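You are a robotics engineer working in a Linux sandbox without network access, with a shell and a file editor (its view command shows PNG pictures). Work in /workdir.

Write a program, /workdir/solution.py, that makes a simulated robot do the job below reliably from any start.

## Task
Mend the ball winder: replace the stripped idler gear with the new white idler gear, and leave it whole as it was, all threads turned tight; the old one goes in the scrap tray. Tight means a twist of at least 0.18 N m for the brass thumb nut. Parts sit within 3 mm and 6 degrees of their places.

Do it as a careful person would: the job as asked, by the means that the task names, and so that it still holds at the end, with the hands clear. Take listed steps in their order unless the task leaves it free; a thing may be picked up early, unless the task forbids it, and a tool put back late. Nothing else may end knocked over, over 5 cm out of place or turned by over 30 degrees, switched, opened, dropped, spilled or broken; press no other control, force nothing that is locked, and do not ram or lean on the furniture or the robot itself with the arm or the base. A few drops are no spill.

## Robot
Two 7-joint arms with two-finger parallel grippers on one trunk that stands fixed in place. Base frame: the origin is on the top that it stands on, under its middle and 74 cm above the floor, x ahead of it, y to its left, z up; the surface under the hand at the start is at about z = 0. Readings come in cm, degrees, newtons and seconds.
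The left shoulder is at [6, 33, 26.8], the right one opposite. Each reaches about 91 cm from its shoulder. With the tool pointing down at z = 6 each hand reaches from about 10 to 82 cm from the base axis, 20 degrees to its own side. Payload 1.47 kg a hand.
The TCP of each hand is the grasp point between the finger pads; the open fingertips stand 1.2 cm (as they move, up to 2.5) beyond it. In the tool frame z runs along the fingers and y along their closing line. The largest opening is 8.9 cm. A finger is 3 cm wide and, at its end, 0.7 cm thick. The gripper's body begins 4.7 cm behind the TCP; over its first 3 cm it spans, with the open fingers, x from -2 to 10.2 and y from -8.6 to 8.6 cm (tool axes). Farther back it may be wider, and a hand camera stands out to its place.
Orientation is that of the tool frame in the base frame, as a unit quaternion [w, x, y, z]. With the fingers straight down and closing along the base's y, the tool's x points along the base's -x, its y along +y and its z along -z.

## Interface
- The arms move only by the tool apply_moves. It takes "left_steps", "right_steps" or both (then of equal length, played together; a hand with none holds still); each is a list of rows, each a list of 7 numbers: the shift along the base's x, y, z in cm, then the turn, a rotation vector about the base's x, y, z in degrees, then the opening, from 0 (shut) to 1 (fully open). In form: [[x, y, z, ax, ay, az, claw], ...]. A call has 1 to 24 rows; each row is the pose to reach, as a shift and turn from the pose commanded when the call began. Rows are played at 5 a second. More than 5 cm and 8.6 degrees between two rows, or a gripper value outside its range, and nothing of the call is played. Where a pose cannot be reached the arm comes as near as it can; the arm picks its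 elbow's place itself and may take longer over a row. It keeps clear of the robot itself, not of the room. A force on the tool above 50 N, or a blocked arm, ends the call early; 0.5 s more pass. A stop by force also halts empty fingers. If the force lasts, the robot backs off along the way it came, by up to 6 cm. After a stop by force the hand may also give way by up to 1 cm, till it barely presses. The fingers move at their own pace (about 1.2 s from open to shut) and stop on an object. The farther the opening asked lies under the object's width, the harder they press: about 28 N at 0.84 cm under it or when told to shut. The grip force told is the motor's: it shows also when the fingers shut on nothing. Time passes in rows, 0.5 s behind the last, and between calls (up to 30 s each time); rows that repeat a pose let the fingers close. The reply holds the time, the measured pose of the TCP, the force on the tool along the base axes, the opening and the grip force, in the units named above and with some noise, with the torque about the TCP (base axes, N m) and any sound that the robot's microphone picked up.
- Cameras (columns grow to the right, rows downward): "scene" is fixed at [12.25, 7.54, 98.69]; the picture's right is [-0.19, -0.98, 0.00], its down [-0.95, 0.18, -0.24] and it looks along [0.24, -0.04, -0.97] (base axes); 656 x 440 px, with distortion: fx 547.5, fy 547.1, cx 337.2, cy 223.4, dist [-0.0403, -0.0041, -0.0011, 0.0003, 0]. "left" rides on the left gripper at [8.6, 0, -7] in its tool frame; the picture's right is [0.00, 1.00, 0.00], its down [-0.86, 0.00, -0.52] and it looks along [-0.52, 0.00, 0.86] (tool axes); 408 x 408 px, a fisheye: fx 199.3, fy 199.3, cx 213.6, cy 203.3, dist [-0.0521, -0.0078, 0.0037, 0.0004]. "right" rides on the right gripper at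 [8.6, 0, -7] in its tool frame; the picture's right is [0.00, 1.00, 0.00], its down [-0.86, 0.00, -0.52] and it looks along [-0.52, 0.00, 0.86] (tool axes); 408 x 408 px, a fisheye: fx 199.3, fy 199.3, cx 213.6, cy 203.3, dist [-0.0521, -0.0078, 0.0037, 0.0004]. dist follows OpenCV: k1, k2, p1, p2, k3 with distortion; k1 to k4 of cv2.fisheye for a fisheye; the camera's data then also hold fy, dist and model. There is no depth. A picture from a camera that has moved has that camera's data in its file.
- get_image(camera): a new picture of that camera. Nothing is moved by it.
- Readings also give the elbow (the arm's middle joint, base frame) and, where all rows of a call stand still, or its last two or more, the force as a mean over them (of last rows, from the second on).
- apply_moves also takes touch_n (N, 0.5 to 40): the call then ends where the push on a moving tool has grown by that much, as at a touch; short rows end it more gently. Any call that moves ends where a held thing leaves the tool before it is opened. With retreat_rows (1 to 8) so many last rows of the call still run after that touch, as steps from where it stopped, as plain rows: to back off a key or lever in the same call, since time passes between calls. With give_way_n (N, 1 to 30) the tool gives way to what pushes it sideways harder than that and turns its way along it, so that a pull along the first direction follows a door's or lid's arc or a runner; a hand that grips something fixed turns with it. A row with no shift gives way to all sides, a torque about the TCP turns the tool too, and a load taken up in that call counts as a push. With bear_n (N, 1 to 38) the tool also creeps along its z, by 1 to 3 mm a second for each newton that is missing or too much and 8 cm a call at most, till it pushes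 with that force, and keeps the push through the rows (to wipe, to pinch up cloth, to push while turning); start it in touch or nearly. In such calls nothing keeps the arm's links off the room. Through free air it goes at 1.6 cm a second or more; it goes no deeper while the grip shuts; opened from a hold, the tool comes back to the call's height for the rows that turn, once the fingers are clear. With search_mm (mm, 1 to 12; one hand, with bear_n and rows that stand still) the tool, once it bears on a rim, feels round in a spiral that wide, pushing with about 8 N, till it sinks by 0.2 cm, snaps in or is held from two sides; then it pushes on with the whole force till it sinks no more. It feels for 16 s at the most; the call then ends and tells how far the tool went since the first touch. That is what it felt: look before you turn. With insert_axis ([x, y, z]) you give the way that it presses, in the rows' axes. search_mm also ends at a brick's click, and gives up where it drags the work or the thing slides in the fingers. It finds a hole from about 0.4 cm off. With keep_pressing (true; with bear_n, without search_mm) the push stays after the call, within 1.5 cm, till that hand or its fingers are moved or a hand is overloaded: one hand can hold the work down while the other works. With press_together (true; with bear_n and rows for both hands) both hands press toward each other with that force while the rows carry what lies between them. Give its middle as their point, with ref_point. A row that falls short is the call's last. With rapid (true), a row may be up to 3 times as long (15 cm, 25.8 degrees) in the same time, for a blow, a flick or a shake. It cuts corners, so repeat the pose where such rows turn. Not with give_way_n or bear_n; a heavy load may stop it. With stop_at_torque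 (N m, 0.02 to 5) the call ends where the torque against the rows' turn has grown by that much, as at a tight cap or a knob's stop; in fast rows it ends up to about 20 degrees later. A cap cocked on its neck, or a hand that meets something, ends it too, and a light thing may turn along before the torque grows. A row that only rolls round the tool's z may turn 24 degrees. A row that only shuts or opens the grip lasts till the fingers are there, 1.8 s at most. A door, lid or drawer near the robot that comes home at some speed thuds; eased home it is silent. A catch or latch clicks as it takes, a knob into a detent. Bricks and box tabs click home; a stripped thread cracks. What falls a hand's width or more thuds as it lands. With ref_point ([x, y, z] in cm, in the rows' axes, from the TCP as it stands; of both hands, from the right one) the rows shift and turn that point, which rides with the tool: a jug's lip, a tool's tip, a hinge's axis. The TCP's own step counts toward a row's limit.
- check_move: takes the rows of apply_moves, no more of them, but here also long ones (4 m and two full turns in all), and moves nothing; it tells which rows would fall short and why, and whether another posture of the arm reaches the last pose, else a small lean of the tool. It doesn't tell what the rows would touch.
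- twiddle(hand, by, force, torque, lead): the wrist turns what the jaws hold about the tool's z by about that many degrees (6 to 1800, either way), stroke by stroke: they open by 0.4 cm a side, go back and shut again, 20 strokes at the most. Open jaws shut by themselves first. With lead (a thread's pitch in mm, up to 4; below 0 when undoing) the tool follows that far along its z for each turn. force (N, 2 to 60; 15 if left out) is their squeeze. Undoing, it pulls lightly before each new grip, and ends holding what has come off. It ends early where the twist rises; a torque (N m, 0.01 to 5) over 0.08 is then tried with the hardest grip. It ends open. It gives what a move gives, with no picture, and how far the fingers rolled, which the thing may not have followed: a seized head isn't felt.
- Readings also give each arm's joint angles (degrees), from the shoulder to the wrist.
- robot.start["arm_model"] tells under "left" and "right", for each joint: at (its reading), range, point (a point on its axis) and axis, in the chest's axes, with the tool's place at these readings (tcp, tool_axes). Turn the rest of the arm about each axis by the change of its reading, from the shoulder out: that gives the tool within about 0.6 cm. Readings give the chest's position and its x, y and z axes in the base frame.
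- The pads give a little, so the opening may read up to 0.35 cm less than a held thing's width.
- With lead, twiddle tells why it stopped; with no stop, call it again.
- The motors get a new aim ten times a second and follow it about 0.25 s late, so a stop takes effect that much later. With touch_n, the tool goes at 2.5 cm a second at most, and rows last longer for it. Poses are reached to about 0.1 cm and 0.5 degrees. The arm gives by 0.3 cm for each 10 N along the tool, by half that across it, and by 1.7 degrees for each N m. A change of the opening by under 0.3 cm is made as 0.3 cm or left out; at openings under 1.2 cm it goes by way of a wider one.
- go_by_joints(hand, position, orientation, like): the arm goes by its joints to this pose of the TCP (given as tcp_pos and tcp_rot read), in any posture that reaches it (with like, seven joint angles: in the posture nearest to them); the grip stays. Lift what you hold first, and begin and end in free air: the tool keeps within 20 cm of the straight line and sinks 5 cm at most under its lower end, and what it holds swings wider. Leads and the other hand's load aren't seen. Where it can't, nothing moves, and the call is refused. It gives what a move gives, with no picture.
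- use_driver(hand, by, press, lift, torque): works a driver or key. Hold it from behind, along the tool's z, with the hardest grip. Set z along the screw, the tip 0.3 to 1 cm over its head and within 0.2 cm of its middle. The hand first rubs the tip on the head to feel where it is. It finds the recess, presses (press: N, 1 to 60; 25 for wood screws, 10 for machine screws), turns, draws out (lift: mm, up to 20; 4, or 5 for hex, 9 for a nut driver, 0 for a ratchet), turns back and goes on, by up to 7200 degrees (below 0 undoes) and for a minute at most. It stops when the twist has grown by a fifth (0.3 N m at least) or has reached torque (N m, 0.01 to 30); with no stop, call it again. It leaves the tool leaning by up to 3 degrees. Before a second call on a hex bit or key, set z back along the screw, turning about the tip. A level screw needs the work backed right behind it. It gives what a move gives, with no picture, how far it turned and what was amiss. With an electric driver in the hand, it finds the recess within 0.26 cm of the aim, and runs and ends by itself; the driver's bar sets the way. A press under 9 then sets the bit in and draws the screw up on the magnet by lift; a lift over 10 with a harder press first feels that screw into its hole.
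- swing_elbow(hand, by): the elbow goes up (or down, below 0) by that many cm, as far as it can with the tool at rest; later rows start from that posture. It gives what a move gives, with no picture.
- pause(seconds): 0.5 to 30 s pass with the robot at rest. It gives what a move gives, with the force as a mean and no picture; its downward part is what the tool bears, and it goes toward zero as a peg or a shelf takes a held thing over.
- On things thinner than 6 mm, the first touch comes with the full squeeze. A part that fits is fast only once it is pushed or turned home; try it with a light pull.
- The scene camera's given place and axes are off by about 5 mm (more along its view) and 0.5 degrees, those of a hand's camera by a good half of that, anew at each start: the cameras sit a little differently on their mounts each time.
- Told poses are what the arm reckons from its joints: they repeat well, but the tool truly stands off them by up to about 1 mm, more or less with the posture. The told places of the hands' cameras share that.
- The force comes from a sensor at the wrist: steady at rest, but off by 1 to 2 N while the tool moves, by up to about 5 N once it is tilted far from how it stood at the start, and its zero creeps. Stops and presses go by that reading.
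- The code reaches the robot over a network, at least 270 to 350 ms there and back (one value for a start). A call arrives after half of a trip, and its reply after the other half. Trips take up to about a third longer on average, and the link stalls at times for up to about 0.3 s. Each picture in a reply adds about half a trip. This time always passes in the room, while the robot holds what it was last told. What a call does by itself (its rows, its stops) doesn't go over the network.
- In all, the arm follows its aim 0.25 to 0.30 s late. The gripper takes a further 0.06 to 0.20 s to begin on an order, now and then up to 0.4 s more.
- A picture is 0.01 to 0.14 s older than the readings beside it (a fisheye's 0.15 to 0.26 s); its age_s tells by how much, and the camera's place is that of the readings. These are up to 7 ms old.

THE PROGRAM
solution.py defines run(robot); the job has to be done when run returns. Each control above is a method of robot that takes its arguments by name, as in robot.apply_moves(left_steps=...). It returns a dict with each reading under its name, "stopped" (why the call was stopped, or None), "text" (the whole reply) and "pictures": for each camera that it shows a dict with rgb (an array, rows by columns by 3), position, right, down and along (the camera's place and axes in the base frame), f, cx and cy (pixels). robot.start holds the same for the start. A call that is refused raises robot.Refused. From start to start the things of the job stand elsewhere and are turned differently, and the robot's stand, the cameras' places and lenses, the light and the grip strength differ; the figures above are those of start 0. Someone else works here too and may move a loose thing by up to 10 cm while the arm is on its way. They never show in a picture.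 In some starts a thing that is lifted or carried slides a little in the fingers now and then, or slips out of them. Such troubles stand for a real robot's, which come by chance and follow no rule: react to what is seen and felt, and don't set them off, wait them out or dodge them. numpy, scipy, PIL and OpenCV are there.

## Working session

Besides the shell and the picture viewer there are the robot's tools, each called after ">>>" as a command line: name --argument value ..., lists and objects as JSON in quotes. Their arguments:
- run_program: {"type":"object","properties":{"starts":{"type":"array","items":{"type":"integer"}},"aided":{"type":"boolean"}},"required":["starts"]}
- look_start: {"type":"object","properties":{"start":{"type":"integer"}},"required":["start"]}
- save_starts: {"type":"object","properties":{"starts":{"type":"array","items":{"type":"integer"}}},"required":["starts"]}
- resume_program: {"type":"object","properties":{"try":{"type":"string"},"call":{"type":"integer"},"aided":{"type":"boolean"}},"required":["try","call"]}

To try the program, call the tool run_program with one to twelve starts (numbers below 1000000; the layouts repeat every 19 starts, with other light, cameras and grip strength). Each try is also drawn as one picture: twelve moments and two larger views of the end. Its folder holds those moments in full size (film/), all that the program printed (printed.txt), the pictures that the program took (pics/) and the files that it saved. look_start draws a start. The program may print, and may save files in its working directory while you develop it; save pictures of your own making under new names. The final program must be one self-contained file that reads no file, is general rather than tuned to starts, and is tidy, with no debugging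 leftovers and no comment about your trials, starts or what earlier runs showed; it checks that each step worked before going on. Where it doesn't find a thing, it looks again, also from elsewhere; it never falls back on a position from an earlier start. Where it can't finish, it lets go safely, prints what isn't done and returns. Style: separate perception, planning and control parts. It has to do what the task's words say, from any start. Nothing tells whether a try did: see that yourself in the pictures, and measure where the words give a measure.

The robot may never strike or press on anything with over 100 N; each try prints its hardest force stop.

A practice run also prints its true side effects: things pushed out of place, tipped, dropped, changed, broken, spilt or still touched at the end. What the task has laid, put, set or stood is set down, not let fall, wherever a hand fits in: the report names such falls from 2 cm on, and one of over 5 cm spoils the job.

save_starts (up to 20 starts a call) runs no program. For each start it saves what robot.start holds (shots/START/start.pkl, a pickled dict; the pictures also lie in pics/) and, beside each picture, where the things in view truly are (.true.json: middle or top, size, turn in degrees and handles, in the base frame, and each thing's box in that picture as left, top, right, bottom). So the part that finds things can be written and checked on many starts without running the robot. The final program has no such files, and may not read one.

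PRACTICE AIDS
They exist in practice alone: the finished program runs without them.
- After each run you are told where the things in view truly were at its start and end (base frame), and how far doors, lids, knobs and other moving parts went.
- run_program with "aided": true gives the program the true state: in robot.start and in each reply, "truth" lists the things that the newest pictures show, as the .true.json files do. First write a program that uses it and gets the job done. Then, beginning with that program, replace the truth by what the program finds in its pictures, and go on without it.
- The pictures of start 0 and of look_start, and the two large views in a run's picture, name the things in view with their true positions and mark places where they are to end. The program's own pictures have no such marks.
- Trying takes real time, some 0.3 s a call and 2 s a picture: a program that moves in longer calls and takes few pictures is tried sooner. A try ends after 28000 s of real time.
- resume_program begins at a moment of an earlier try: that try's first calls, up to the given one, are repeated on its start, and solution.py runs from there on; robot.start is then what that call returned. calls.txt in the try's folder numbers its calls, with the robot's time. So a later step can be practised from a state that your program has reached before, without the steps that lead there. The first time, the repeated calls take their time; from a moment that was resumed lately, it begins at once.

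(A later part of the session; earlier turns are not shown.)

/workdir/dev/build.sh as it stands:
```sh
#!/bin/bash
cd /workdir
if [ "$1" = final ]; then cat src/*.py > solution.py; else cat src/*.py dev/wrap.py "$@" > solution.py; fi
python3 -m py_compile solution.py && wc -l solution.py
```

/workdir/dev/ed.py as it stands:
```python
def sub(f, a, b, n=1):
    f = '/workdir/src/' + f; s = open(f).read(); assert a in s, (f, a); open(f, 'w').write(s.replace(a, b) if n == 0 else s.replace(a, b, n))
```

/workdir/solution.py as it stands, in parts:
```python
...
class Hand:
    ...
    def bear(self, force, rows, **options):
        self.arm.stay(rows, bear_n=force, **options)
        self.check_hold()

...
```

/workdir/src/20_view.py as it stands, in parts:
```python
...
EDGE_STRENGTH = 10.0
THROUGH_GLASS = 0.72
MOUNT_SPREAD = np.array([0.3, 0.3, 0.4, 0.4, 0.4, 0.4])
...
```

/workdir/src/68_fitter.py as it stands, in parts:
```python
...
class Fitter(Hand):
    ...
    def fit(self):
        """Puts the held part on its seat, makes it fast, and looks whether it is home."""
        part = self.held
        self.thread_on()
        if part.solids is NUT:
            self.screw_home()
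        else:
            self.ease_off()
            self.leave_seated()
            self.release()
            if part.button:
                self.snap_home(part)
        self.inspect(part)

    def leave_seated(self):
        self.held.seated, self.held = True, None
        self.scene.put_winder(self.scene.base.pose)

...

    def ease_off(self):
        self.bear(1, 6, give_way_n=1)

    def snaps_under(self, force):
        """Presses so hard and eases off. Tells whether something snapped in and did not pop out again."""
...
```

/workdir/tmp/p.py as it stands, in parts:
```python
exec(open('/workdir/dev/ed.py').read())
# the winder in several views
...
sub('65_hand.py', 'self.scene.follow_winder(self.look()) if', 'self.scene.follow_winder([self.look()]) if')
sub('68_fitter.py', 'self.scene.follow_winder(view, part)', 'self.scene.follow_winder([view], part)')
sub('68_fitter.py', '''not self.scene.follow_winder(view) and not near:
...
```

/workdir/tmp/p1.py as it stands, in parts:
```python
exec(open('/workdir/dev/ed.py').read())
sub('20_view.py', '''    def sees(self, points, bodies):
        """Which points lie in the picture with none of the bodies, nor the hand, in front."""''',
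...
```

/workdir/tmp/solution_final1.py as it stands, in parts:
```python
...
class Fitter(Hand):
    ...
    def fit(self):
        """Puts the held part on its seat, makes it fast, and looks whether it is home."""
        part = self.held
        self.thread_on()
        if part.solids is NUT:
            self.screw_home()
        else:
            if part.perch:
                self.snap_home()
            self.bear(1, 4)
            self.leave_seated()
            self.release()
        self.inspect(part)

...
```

```bash
cd /workdir; cat src/35_scene.py src/30_find.py; cat dev/wrap.py dev/t15.py
```

```text
# ----------------------------------------------------------------------------
# Perception: what stands where
# ----------------------------------------------------------------------------

GOOD_EDGES = 0.6
SURE_EDGES = 0.72
GOOD_COLOUR = 0.35
WINDER_EDGES = 0.46


class Scene:
    """The things of the job and where the pictures put them."""

    def __init__(self):
        self.board = Thing("board", BOARD, 180)
        self.base = Thing("winder", BASE, 360)
        self.tray = Thing("scrap tray", TRAY, 180)
        self.parts = winder_parts()
        self.cone, self.crank, *self.nuts, self.cover, self.old_gear, self.new_gear = self.parts

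    def things(self, *without):
        things = (self.base, self.tray, *self.parts)
        return [thing for thing in things if thing.pose is not None and thing not in without]

    def bodies(self, *without):
        return [thing.body for thing in self.things(*without) if not thing.lost]

    def winder(self):
        return [self.base, *(part for part in self.parts if part.seated)]

    def loose_parts(self, *without):
        return self.things(self.tray, *self.winder(), *without)

    def seat_of(self, part):
        return self.base.pose @ part.seat

    def on_pins(self, part):
        """Whether a part stands over its seat."""
        return part.pose.tilt < 10 and norm((part.pose.p - self.seat_of(part).p)[:2]) < 0.6

    def put_winder(self, pose):
        self.base.pose = pose
        for part in self.winder()[1:]:
            part.pose = self.seat_of(part)

    def on_board(self, points, margin=0.0):
        if self.board.pose is None:
            return np.ones(points.shape[:-1], bool)
        local = np.abs(self.board.pose.inverse()(points)[..., :2])
        return np.all(local < BOARD[0].box()[1, :2] - margin, axis=-1)

    def behind_board(self, point):
        return self.board.pose.inverse()(point)[1] - BOARD[0].y1

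    def floor(self, points, margin=0.5):
        """The height of the board or of the table under the points."""
        return np.where(self.on_board(points, margin), BOARD_TOP, 0.0)

    def in_tray(self, part):
        return bool(np.all(np.abs(self.tray.pose.inverse()(part.pose.p)[:2]) < (4.4, 2.9)))

    def search_spots(self, thing):
        """Where to look for a thing: where it was last, and then along the board's middle and its near edge."""
        last, board = (thing.pose or self.base.pose).p, self.board.pose
        return [last, *(spot for y in (0, -14) for spot in nearest_first(board @ Pose([0, y, 0]), 26, 0, 26, last))]

    def judge_light(self, view):
        """Takes the colour of the lit, bare board as the measure for all other colours."""
        if self.board.pose is None:
            return
        x, y = np.meshgrid(span(42, 1.5), span(15, 1.5))
        points = self.board.pose(np.c_[x.ravel(), y.ravel(), np.zeros(x.size)])
        colours = sample(view.image, view.project(points[view.sees(points, self.bodies())]))
        if len(colours) > 40:
            order = np.argsort(colours.sum(axis=1))
            view.board_colour = np.median(colours[order[len(order) * 4 // 10:len(order) * 8 // 10]], axis=0)

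    # The winder and the board

    def rough_winder(self, pose):
        """The winder at a pose, without the crank's arm, which may point anywhere."""
        return [Body(BASE, pose), *(Body(part.solids[:1] if part is self.crank else part.solids, pose @ part.seat)
                                    for part in self.winder()[1:])]

    def find_winder(self, views):
        """Finds the winder roughly: anywhere at first, and later near where it stood."""
        if self.board.pose is None:
            start, yaws, radius = Pose([35, 0, BOARD_TOP]), span(180, 6), 65
        else:
            start, yaws, radius = self.base.pose, span(42, 3), 18

        def score(pose):
            bodies = [body for body in self.rough_winder(pose) if body.solids not in (COVER, self.old_gear.solids)]
            return colour_match(bodies, views, [])

        best = max(proposals(self.base, start, yaws, views, [], radius, self.on_board, 0.6), key=score, default=None)
        if best is None or score(best) < 0.48:
            return False
        self.put_winder(best)
        return True

    def survey(self, views):
        """Measures the winder, and the camera's place on its mount, in views from several sides."""
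        others = self.bodies(*self.winder())
        pose = calibrate(self.rough_winder(self.base.pose), views, others)
        if edge_match(self.rough_winder(pose), views, others)[0] < 0.5:
            return False
        self.put_winder(pose)
        return True

    def measure_board(self, views):
        """Finds the board under the winder; its y points away from the robot."""
        pose = align([Body(BOARD, self.base.pose)], views, self.bodies(),
                     [span(12, 0.4), span(9, 0.3), [0], [0], [0], [0]])
        self.board.pose = pose.upright(0 if pose.R[0, 1] > 0 else 180)

    def measure_crank(self, views):
        """Notes which way the crank points."""
        crank, others = self.crank, self.bodies(self.crank)
        pose = max((crank.pose.upright(turn) for turn in range(0, 360, 6)),
                   key=lambda turned: colour_match([Body(CRANK[1:2], turned)], views, others))
        pose = align([Body(CRANK, pose)], views, others, [[0]] * 5 + [span(12, 1.5)])
        pose = fit_edges([Body(CRANK, pose)], views, others, [0.05, 0.05, 0, 0, 0, 3])
        crank.seat = crank.seat.upright(pose.yaw - crank.pose.yaw)
        self.put_winder(self.base.pose)

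    def follow_winder(self, views, *without):
        """Measures the winder anew, as it creeps a little under the work."""
        bodies = [thing.body for thing in self.winder() if thing not in without]
        others = self.bodies(*(thing for thing in self.winder() if thing not in without))

        def crept(limit):
            start = align(bodies, views, others, [span(limit, limit / 6)] * 2 + [[0]] * 3 + [span(4 * limit, limit)])
            fitted = fit_edges(moved_together(bodies, start), views, others, [0.3, 0.3, 0, 0, 0, 1])
            return edge_match(moved_together(bodies, fitted), views, others)[0] - 0.04 * limit, fitted

        share, pose = max(crept(0.3), crept(1.5), key=lambda found: found[0])
        if share > WINDER_EDGES:
            self.put_winder(pose)
        return share > WINDER_EDGES

    def sits_home(self, part, view):
        """Whether the picture shows the part on its seat and down at its height."""
        body, others = part.body, self.bodies(part)
        pose = align([body], [view], others, [[0], [0], np.arange(-0.3, 2.5, 0.1), [0], [0], [0]], doubt=0.1)
        pose = fit_edges([body.at(pose)], [view], others, [0.02, 0.02, 0.4, 0, 0, part.yaw_spread])
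        return abs(pose.p[2] - part.pose.p[2]) < 0.3 and edge_match([body.at(pose)], [view], others)[0] > WINDER_EDGES

    # Loose things that stand upright

    def rating(self, body, views, others, enough=GOOD_EDGES):
        """How well the pictures show the body; 0 if it is not there."""
        edges, count = edge_match([body], views, others)
        colour = colour_match([body], views, others)
        if count < 30 * len(views) - 15:
            return 0.0
        sure = np.interp(count, [30, 40, 350], [1, SURE_EDGES, GOOD_EDGES])
        needed = np.interp(colour, [0, GOOD_COLOUR, 0.8], [sure, enough, enough - 0.06])
        return edges * min(1.0, 0.5 + colour) if edges > needed else 0.0

    def settle(self, thing, pose, view, enough=GOOD_EDGES):
        """Fits the standing thing near a pose. Gives the pose and its rating."""
        body, others, turn = thing.shape.at(pose), self.bodies(thing), thing.yaw_spread
        turns = span(1.5 * turn, turn / 4) if turn else [0]
        pose = align([body], [view], others, [span(0.8, 0.1)] * 2 + [[0]] * 3 + [turns], doubt=0.03)
        pose = fit_edges([body.at(pose)], [view], others, [0.3, 0.3, 0, 0, 0, turn])
        return pose, self.rating(body.at(pose), [view], others, enough)

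    def confirm(self, thing, view):
        pose, rating = self.settle(thing, thing.pose, view)
        if rating:
            thing.pose = pose
        return bool(rating)

    def search(self, thing, view, centre, radius, enough=GOOD_EDGES):
        """Looks for the thing standing on the board within a radius."""
        start = Pose(at_height(centre, BOARD_TOP), about_z(thing.pose.yaw if thing.pose else 0))
        yaws = span(thing.period / 2, 1.5 * thing.yaw_spread) if thing.period else [0]
        found = [self.settle(thing, pose, view, enough)
                 for pose in proposals(thing, start, yaws, [view], self.bodies(thing), radius, self.on_board)]
        pose, rating = max(found, key=lambda candidate: candidate[1], default=(None, 0))
        if rating:
            thing.pose, thing.lost = pose, False
        return bool(rating)

    def track(self, thing, view):
        """Measures a thing where it stood, or nearby, as someone may have moved it."""
        return self.confirm(thing, view) or self.search(thing, view, thing.pose.p, 13)

    def track_all(self, view, *without):
        """Keeps up with the loose things that the view shows well, and notes those that are gone."""
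        for thing in self.things(*without, *self.winder()):
            near = norm(thing.pose.p - view.camera.p) < 30
            if near and not thing.lost and view.sees(thing.body.cloud(), self.bodies(thing), clearly=True).mean() > 0.7:
                if not self.settle(thing, thing.pose, view, 0.5)[1] and not self.search(thing, view, thing.pose.p, 12):
                    thing.lost = colour_match([thing.body], [view], self.bodies(thing)) < 0.15

    def measure_tray(self, view):
        """Measures the tray and the stripped gear that should be in it."""
        self.tray.lost = not self.track(self.tray, view)
        self.old_gear.lost = not self.confirm(self.old_gear, view)

    def pose_in_hand(self, part, view):
        """The pose of a held part, which may have slid or turned between the fingers."""
        body, axes, turn = part.body, downward(view.hand.pose.facing), part.yaw_spread
        turns = span(turn, turn / 4) if turn else [0]

        def slid(limit):
            start = align([body], [view], [], [[0], [0], span(limit, 0.1), [0], span(6, 3), turns], axes, doubt=0.1)
            fitted = fit_edges([body.at(start)], [view], [], [0.04, 0.04, 0.4, 0, 2, turn], axes)
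            return edge_match([body.at(fitted)], [view], [])[0] - 0.06 * limit, fitted

        pose = max(slid(1.2), slid(max(1.2, part.hold / 2)), key=lambda found: found[0])[1]
        if part is not self.cover and Pose(R=part.pose.R.T @ pose.R).tilt < 4:
            pose = fit_edges([body.at(Pose(pose.p, part.pose.R))], [view], [], [0.02, 0.02, 0.4, 0, 0, turn], axes)
        return pose

    # Parts that have fallen

    def patches(self, part, views, centre):
        """Places round a centre that show the part's colour, the likeliest first."""
        volume = ColourVolume(part.colour, views, self.bodies(part), centre, 24, 0.6)
        peaks = [(point, strength - 0.012 * norm((point - part.pose.p)[:2]))
                 for point, strength in volume.peaks(min(part.width, 3.5)) if self.behind_board(point) < -1]
        return [point for point, _ in sorted(peaks, key=lambda peak: -peak[1])]

    def locate(self, part, patch, wide_views, near_views):
        """Fits the part, whichever way up it lies, to a patch of its colour."""
        others, radius = self.bodies(part), 20 if part is self.cover else 8
        volume = ColourVolume(part.colour, wide_views + near_views, others, patch, radius, radius / 32)
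        pose = fit_fallen(part, likely_poses(part, volume, patch), near_views, others, self.floor)
        if not self.rating(part.shape.at(pose), near_views, others):
            return False
        if pose.tilt < 8 and abs(pose.p[2] - BOARD_TOP) < 0.3:
            pose = pose.upright().level_with(BOARD_TOP)
        part.pose, part.lost = pose, False
        return True


# ----------------------------------------------------------------------------
# Perception: finding things by their colour
# ----------------------------------------------------------------------------

PALE = {"white", "cream", "glass", "grey"}


def ramp(value, zero, one):
    return np.clip((value - zero) / (one - zero), 0, 1)


def likeness(view, points, colour):
    return shade(sample(view.image, view.project(points)), view.board_colour, colour)


def shade(rgb, board_colour, colour):
    """From 0 to 1: how well the pixels show the colour, judged against the brown board."""
    ratio = np.log(rgb + 8) - np.log(board_colour + 8)
    red, yellow, light = ratio[..., 0] - ratio[..., 1], ratio[..., 1] - ratio[..., 2], ratio.mean(axis=-1)
    if colour == "blue":
        return ramp(red, -0.18, -0.3) * ramp(yellow, -0.15, -0.3)
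    if colour == "red":
        return ramp(red, 0.2, 0.4) * ramp(yellow, 0.6, 0.35)
    if colour == "brass":
        return ramp(yellow + 0.6 * light, 0.2, 0.45) * ramp(yellow, 0.15, 0.35) * ramp(red, 0.4, 0.25)
    return ramp(red, -0.03, -0.09) * ramp(red, -0.4, -0.28)


def coloured(body, colour):
    return Body(tuple(solid for solid in body.solids if solid.colour == colour), body.pose)


def colour_match(bodies, views, others):
    """How well the coloured solids of the bodies show in their colours."""
    shares = []
    for body in bodies:
        hiding = [*others, *(other for other in bodies if other is not body)]
        for colour in sorted({solid.colour for solid in body.solids} - {""}):
            points = coloured(body, colour).cloud()
            points = points[::1 + len(points) // 200]
            values = np.concatenate([likeness(view, points[view.sees(points, hiding)], colour) for view in views])
            if len(values):
                shares.append(values.mean())
    return float(np.mean(shares)) if shares else 0.0


def proposals(thing, pose, yaws, views, others, radius, allowed, cell=1 / 3, count=5):
    """Poses round the given one where a patch of the thing's colour and outline stands out."""
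    body, colour = thing.shape.at(pose), thing.colour
    cloud = coloured(body, colour).cloud() - body.pose.p
    half = round((np.hypot(*cloud[:, :2].T).max() + 1.5) / cell)
    ticks = span(round(radius / cell) + half, 1) * cell
    x, y = np.meshgrid(ticks, ticks, indexing="ij")
    level = np.percentile(cloud[:, 2], 25 if np.ptp(cloud[:, 2]) > 6 else 60)
    points = body.pose.p + np.c_[x.ravel(), y.ravel(), np.full(x.size, level)]
    total, weight = np.full(x.size, 0.0015), np.full(x.size, 0.01)
    for view in views:
        seen = view.sees(points, others)
        total[seen] += likeness(view, points[seen], colour)
        weight += seen
    top_view = (total / weight).reshape(x.shape).astype(np.float32)
    responses = np.stack([cv2.filter2D(top_view, -1, footprint(cloud @ about_z(yaw).T, half, cell)) for yaw in yaws])
    responses[:, np.hypot(x, y) > radius] = -1
    responses[:, ~allowed(points).reshape(x.shape)] = -1
    found = []
    while len(found) < count and responses.max() > 0.12:
        turn, i, j = np.unravel_index(np.argmax(responses), responses.shape)
        found.append(Pose(body.pose.p + (ticks[i], ticks[j], 0), about_z(yaws[turn]) @ body.pose.R))
        alike = np.abs(wrap(np.array(yaws) - yaws[turn])) < 50
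        responses[alike[:, None, None] & (np.hypot(x - ticks[i], y - ticks[j]) < 0.5 * half * cell)] = -1
    return found


def footprint(cloud, half, cell):
    """A filter that weighs the inside of an outline against a band round it."""
    inside = np.zeros((2 * half + 1, 2 * half + 1), np.uint8)
    inside[tuple(np.round(cloud[:, :2] / cell).astype(int).T + half)] = 1
    inside = cv2.morphologyEx(inside, cv2.MORPH_CLOSE, np.ones((3, 3), np.uint8))
    band = cv2.dilate(inside, np.ones((3, 3), np.uint8), iterations=3) - inside
    return (inside / inside.sum() - 0.7 * band / band.sum()).astype(np.float32)




# ---- development wrapper ----
import pickle, time as _time
np.set_printoptions(suppress=True, precision=2, linewidth=250)
LOG = open('log.txt', 'w')
_print = print
def log(*a): _print(*a, file=LOG, flush=True)
_said = []
def print(t, *a):
    if t not in _said: _said.append(t); _print(t, *a)
class Proxy:
    def __init__(s, robot):
        s._r = robot; s.start = robot.start; s.Refused = robot.Refused; s.n = 0; s.last = robot.start; s.truth = None; s.job = None
    def __getattr__(s, name):
        def call(**kw):
            r = getattr(s._r, name)(**kw); s.n += 1
            if name == 'get_image':
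                d = dict(r); d['read'] = {k: v for k, v in s.last.items() if k != 'pictures'}
                if s.job:
                    sc = s.job.scene; h = next(h for h in s.job.hands if h.arm.side == kw['camera']); m = h.mount or Pose(); d['mount'] = (m.p, m.R)
                    d['belief'] = {t.name: (t.pose.p, t.pose.R, getattr(t, 'seated', None)) for t in (sc.board, *sc.things()) if t.pose is not None}
                    d['lost'] = [t.name for t in sc.things() if t.lost]; d['held'] = h.held and h.held.name
                pickle.dump(d, open(f'p{s.n:04d}.pkl', 'wb')); s.truth = r.get('truth'); log(f'#{s.n} picture')
                return r
            if 'clock' not in r: log(f'#{s.n} {name}', r['text'][:200].replace('\n', ' | ')); return r
            s.last = r; side = kw.get('hand') or ('left' if 'left_steps' in kw else 'right')
            P = Pose(R=Rotation.from_quat(np.roll(r[side+'_tcp_rot'], -1)).as_matrix())
            keys = ('clock','left_','right_','chest','left joints','right joints','stops so far')
            extra = ' | '.join(l[:170] for l in r['text'].split('\n') if not l.startswith(keys))
            rows = kw.get(side+'_steps'); o = {k: v for k, v in kw.items() if 'steps' not in k}
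            log(f"#{s.n} {side[0]} t={r['clock']:.0f} {len(rows) if rows else name} {np.array(rows[-1]) if rows else ''} {o or ''} p={np.array(r[side+'_tcp_pos'])} f={wrap(P.facing):.1f} tl={180-P.tilt:.1f} F={np.array(r[side+'_force'])} T={r[side+'_wrist_torque'][2]:.2f} o={r[side+'_opening']} j7={r[side+'_joint angles'][6]:.0f} {extra}")
            return r
        return call
NAMES = {'cone':'winding cone','crank':'winder crank','cover':'gear cover','stripped gear':'stripped idler gear','white gear':'white idler gear','winder':'ball winder base','scrap tray':'scrap tray'}
def vs_truth(thing, pose=None):
    pose = pose or thing.pose
    if not PROXY.truth or pose is None: return ''
    T = [t for t in PROXY.truth if t['name'] == NAMES.get(thing.name, 'brass thumb nut') and 'centre' in t]
    if not T: return 'no truth'
    mid = {'cone':[0,0,4.35],'crank':[-1.4,0,2.4],'cover':[0,0,.8],'winder':[0,0,3.05],'scrap tray':[0,0,1]}.get(thing.name, [0,0,1.05 if 'gear' in thing.name else .8])
    c = pose(mid); t = min(T, key=lambda t: norm(c-t['centre']))
    dy = wrap(pose.yaw - t['yaw'] - (90 if thing.name == 'crank' else 0), min(thing.period, 180)) if thing.period else 0
    return f"err={c-t['centre']} dyaw={dy:.1f} tilt={pose.tilt:.1f}/{t.get('tilt')}"
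LAST = {'e': (0, 0), 'c': 0}
def trace(cls, name, thing=None):
    fn = getattr(cls, name)
    def wrapped(self, *a, **k):
        t0 = _time.process_time(); r = fn(self, *a, **k); th = thing(self, *a); pose = r if isinstance(r, Pose) else th.pose
        what = f'moved {r.p-th.pose.p} {rotation_vector(r.R@th.pose.R.T)}' if isinstance(r, Pose) else r
        log(f"   {name} {th.name} -> {what} {pose.p if pose else None} {vs_truth(th, pose)} e={LAST['e'][0]:.2f}/{LAST['e'][1]} cpu={_time.process_time()-t0:.1f}" + (f" dz={LAST['fit'].p[2]-pose.p[2]:.2f}" if name == 'sits_home' else '')); return r
    setattr(cls, name, wrapped)
for _n in ('confirm', 'search', 'pose_in_hand', 'sits_home', 'locate', 'patches'): trace(Scene, _n, lambda s, t, *a: t)
for _n in ('follow_winder', 'survey', 'find_winder'): trace(Scene, _n, lambda s, *a: s.base)
_em, _cm, _fe, _settle = edge_match, colour_match, fit_edges, Scene.settle
def edge_match(*a): LAST['e'] = _em(*a); return LAST['e']
def colour_match(*a): LAST['c'] = _cm(*a); return LAST['c']
def fit_edges(*a, **k): LAST['fit'] = _fe(*a, **k); return LAST['fit']
def settle(self, thing, pose, views, *a, **k):
    r = _settle(self, thing, pose, views, *a, **k); log(f"      settle {thing.name} {r[0].p} e={LAST['e'][0]:.2f}/{LAST['e'][1]} c={LAST['c']:.2f} s={r[1]:.2f} moved={norm(r[0].p-pose.p):.2f}"); return r
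Scene.settle = settle
def announce(cls, name):
    fn = getattr(cls, name)
    def wrapped(self, *a, **k):
        log(f"  > {name} {self.arm.side} {[getattr(x, 'name', '') for x in a]}"); return fn(self, *a, **k)
    setattr(cls, name, wrapped)
for _n in ('survey', 'find_fallen', 'reach_aslant', 'park', 'drag', 'look_past_cover'): announce(Hand, _n)
_attempt = Repair.attempt
def attempt(self, name, action, *things):
    def act(*a):
        log(f'== {name}')
        try: return action(*a)
        except (Setback, self.robot.Refused) as e: log(f'!! SETBACK {e}'); raise
    return _attempt(self, name, act, *things)
Repair.attempt = attempt
def run(robot):
    global PROXY
    PROXY = Proxy(robot); job = Repair(PROXY); PROXY.job = job
    job.run(); print('time', PROXY.last['clock'], 'calls', PROXY.n)
exec(open('/workdir/dev/t5.py').read().split("if __name__")[0])
def split(bodies, view, others):
    points, tangents = view.outline(bodies, others)
    offsets, strengths = view.find_edges(view.project(points), view.normals(points, tangents), 2.5)
    h = ramp(np.abs(offsets), 1.5, 0.8) * ramp(strengths, 3, 7); c = view.sees(points, [*bodies, *others], clearly=True)
    return h[c].sum(), c.sum(), h[~c].sum(), (~c).sum()
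rows=[]
for run in ['038_start65','033_start65','033_start75','033_start74','033_start72','033_start67','026_start41','026_start46']:
    step=''; pic=None; L=open(f'/workdir/runs/{run}/log.txt').read().split('\n')
    for i,l in enumerate(L):
        if l.startswith('=='): step=l[3:].strip()
        if m:=re.match(r'#(\d+) picture',l): pic=int(m[1])
        if 'follow_winder winder -> True' in l:
            sc,v,r = scene_from(f'/workdir/runs/{run}/p{pic:04d}.pkl')
            if not sc.cover.seated: continue
            if sc.crank.seated: pass
            wo=[p for p in sc.parts if 'sits_home '+p.name in L[i+1]]
            bodies=[t.body for t in sc.winder() if t not in wo]; others=sc.bodies(*(t for t in sc.winder() if t not in wo))
            def fitted(shift):
                B=moved_together(bodies,bodies[0].pose.shifted(np.array(shift,float)))
                p=align(B,[v],others,[span(.3,.05)]*2+[[0]]*3+[span(1.2,.3)]); p=fit_edges(moved_together(B,p),[v],others,[.3,.3,0,0,0,1])
                return split(moved_together(B,p),v,others)
            rows.append((run,step[:22],pic,fitted([0,0,0]),fitted([0,2.5,0]),fitted([2.5,0,0])))
pickle.dump(rows,open('/workdir/tmp/rows.pkl','wb'))
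for g in (0.72,0.55,0.4):
    S=np.array([[(a+c)/(b+g*d) for a,b,c,d in r[3:]] for r in rows]); print(g,'true min/5%/med',np.percentile(S[:,0],[0,5,50]),'false max/95%/med',np.percentile(S[:,1:],[100,95,50]))
for r in sorted(rows,key=lambda r:(r[3][0]+r[3][2])/(r[3][1]+.72*r[3][3]))[:8]:
    a,b,c,d=r[3]; print(r[:3],'clear %.2f/%d glass %.2f/%d'%(a/b,b,c/max(d,1),d))
```

```bash
cd /workdir; python3 - <<'E'
exec(open('/workdir/dev/ed.py').read())
sub('68_fitter.py',"""            self.ease_off()
            self.leave_seated()""","""            self.bear(1, 4)
            self.leave_seated()""")
sub('68_fitter.py','''    def ease_off(self):
        self.bear(1, 6, give_way_n=1)

''','')
sub('68_fitter.py',"        self.ease_off()\n        return snapped","        self.bear(1, 6, give_way_n=1)\n        return snapped")
sub('20_view.py',"THROUGH_GLASS = 0.72","THROUGH_GLASS = 0.6")
E
awk 'length>120' src/*.py; dev/build.sh; python3 -m pyflakes solution.py 2>&1 | head
```

```text
2340 solution.py
python3.13: No module named pyflakes
```

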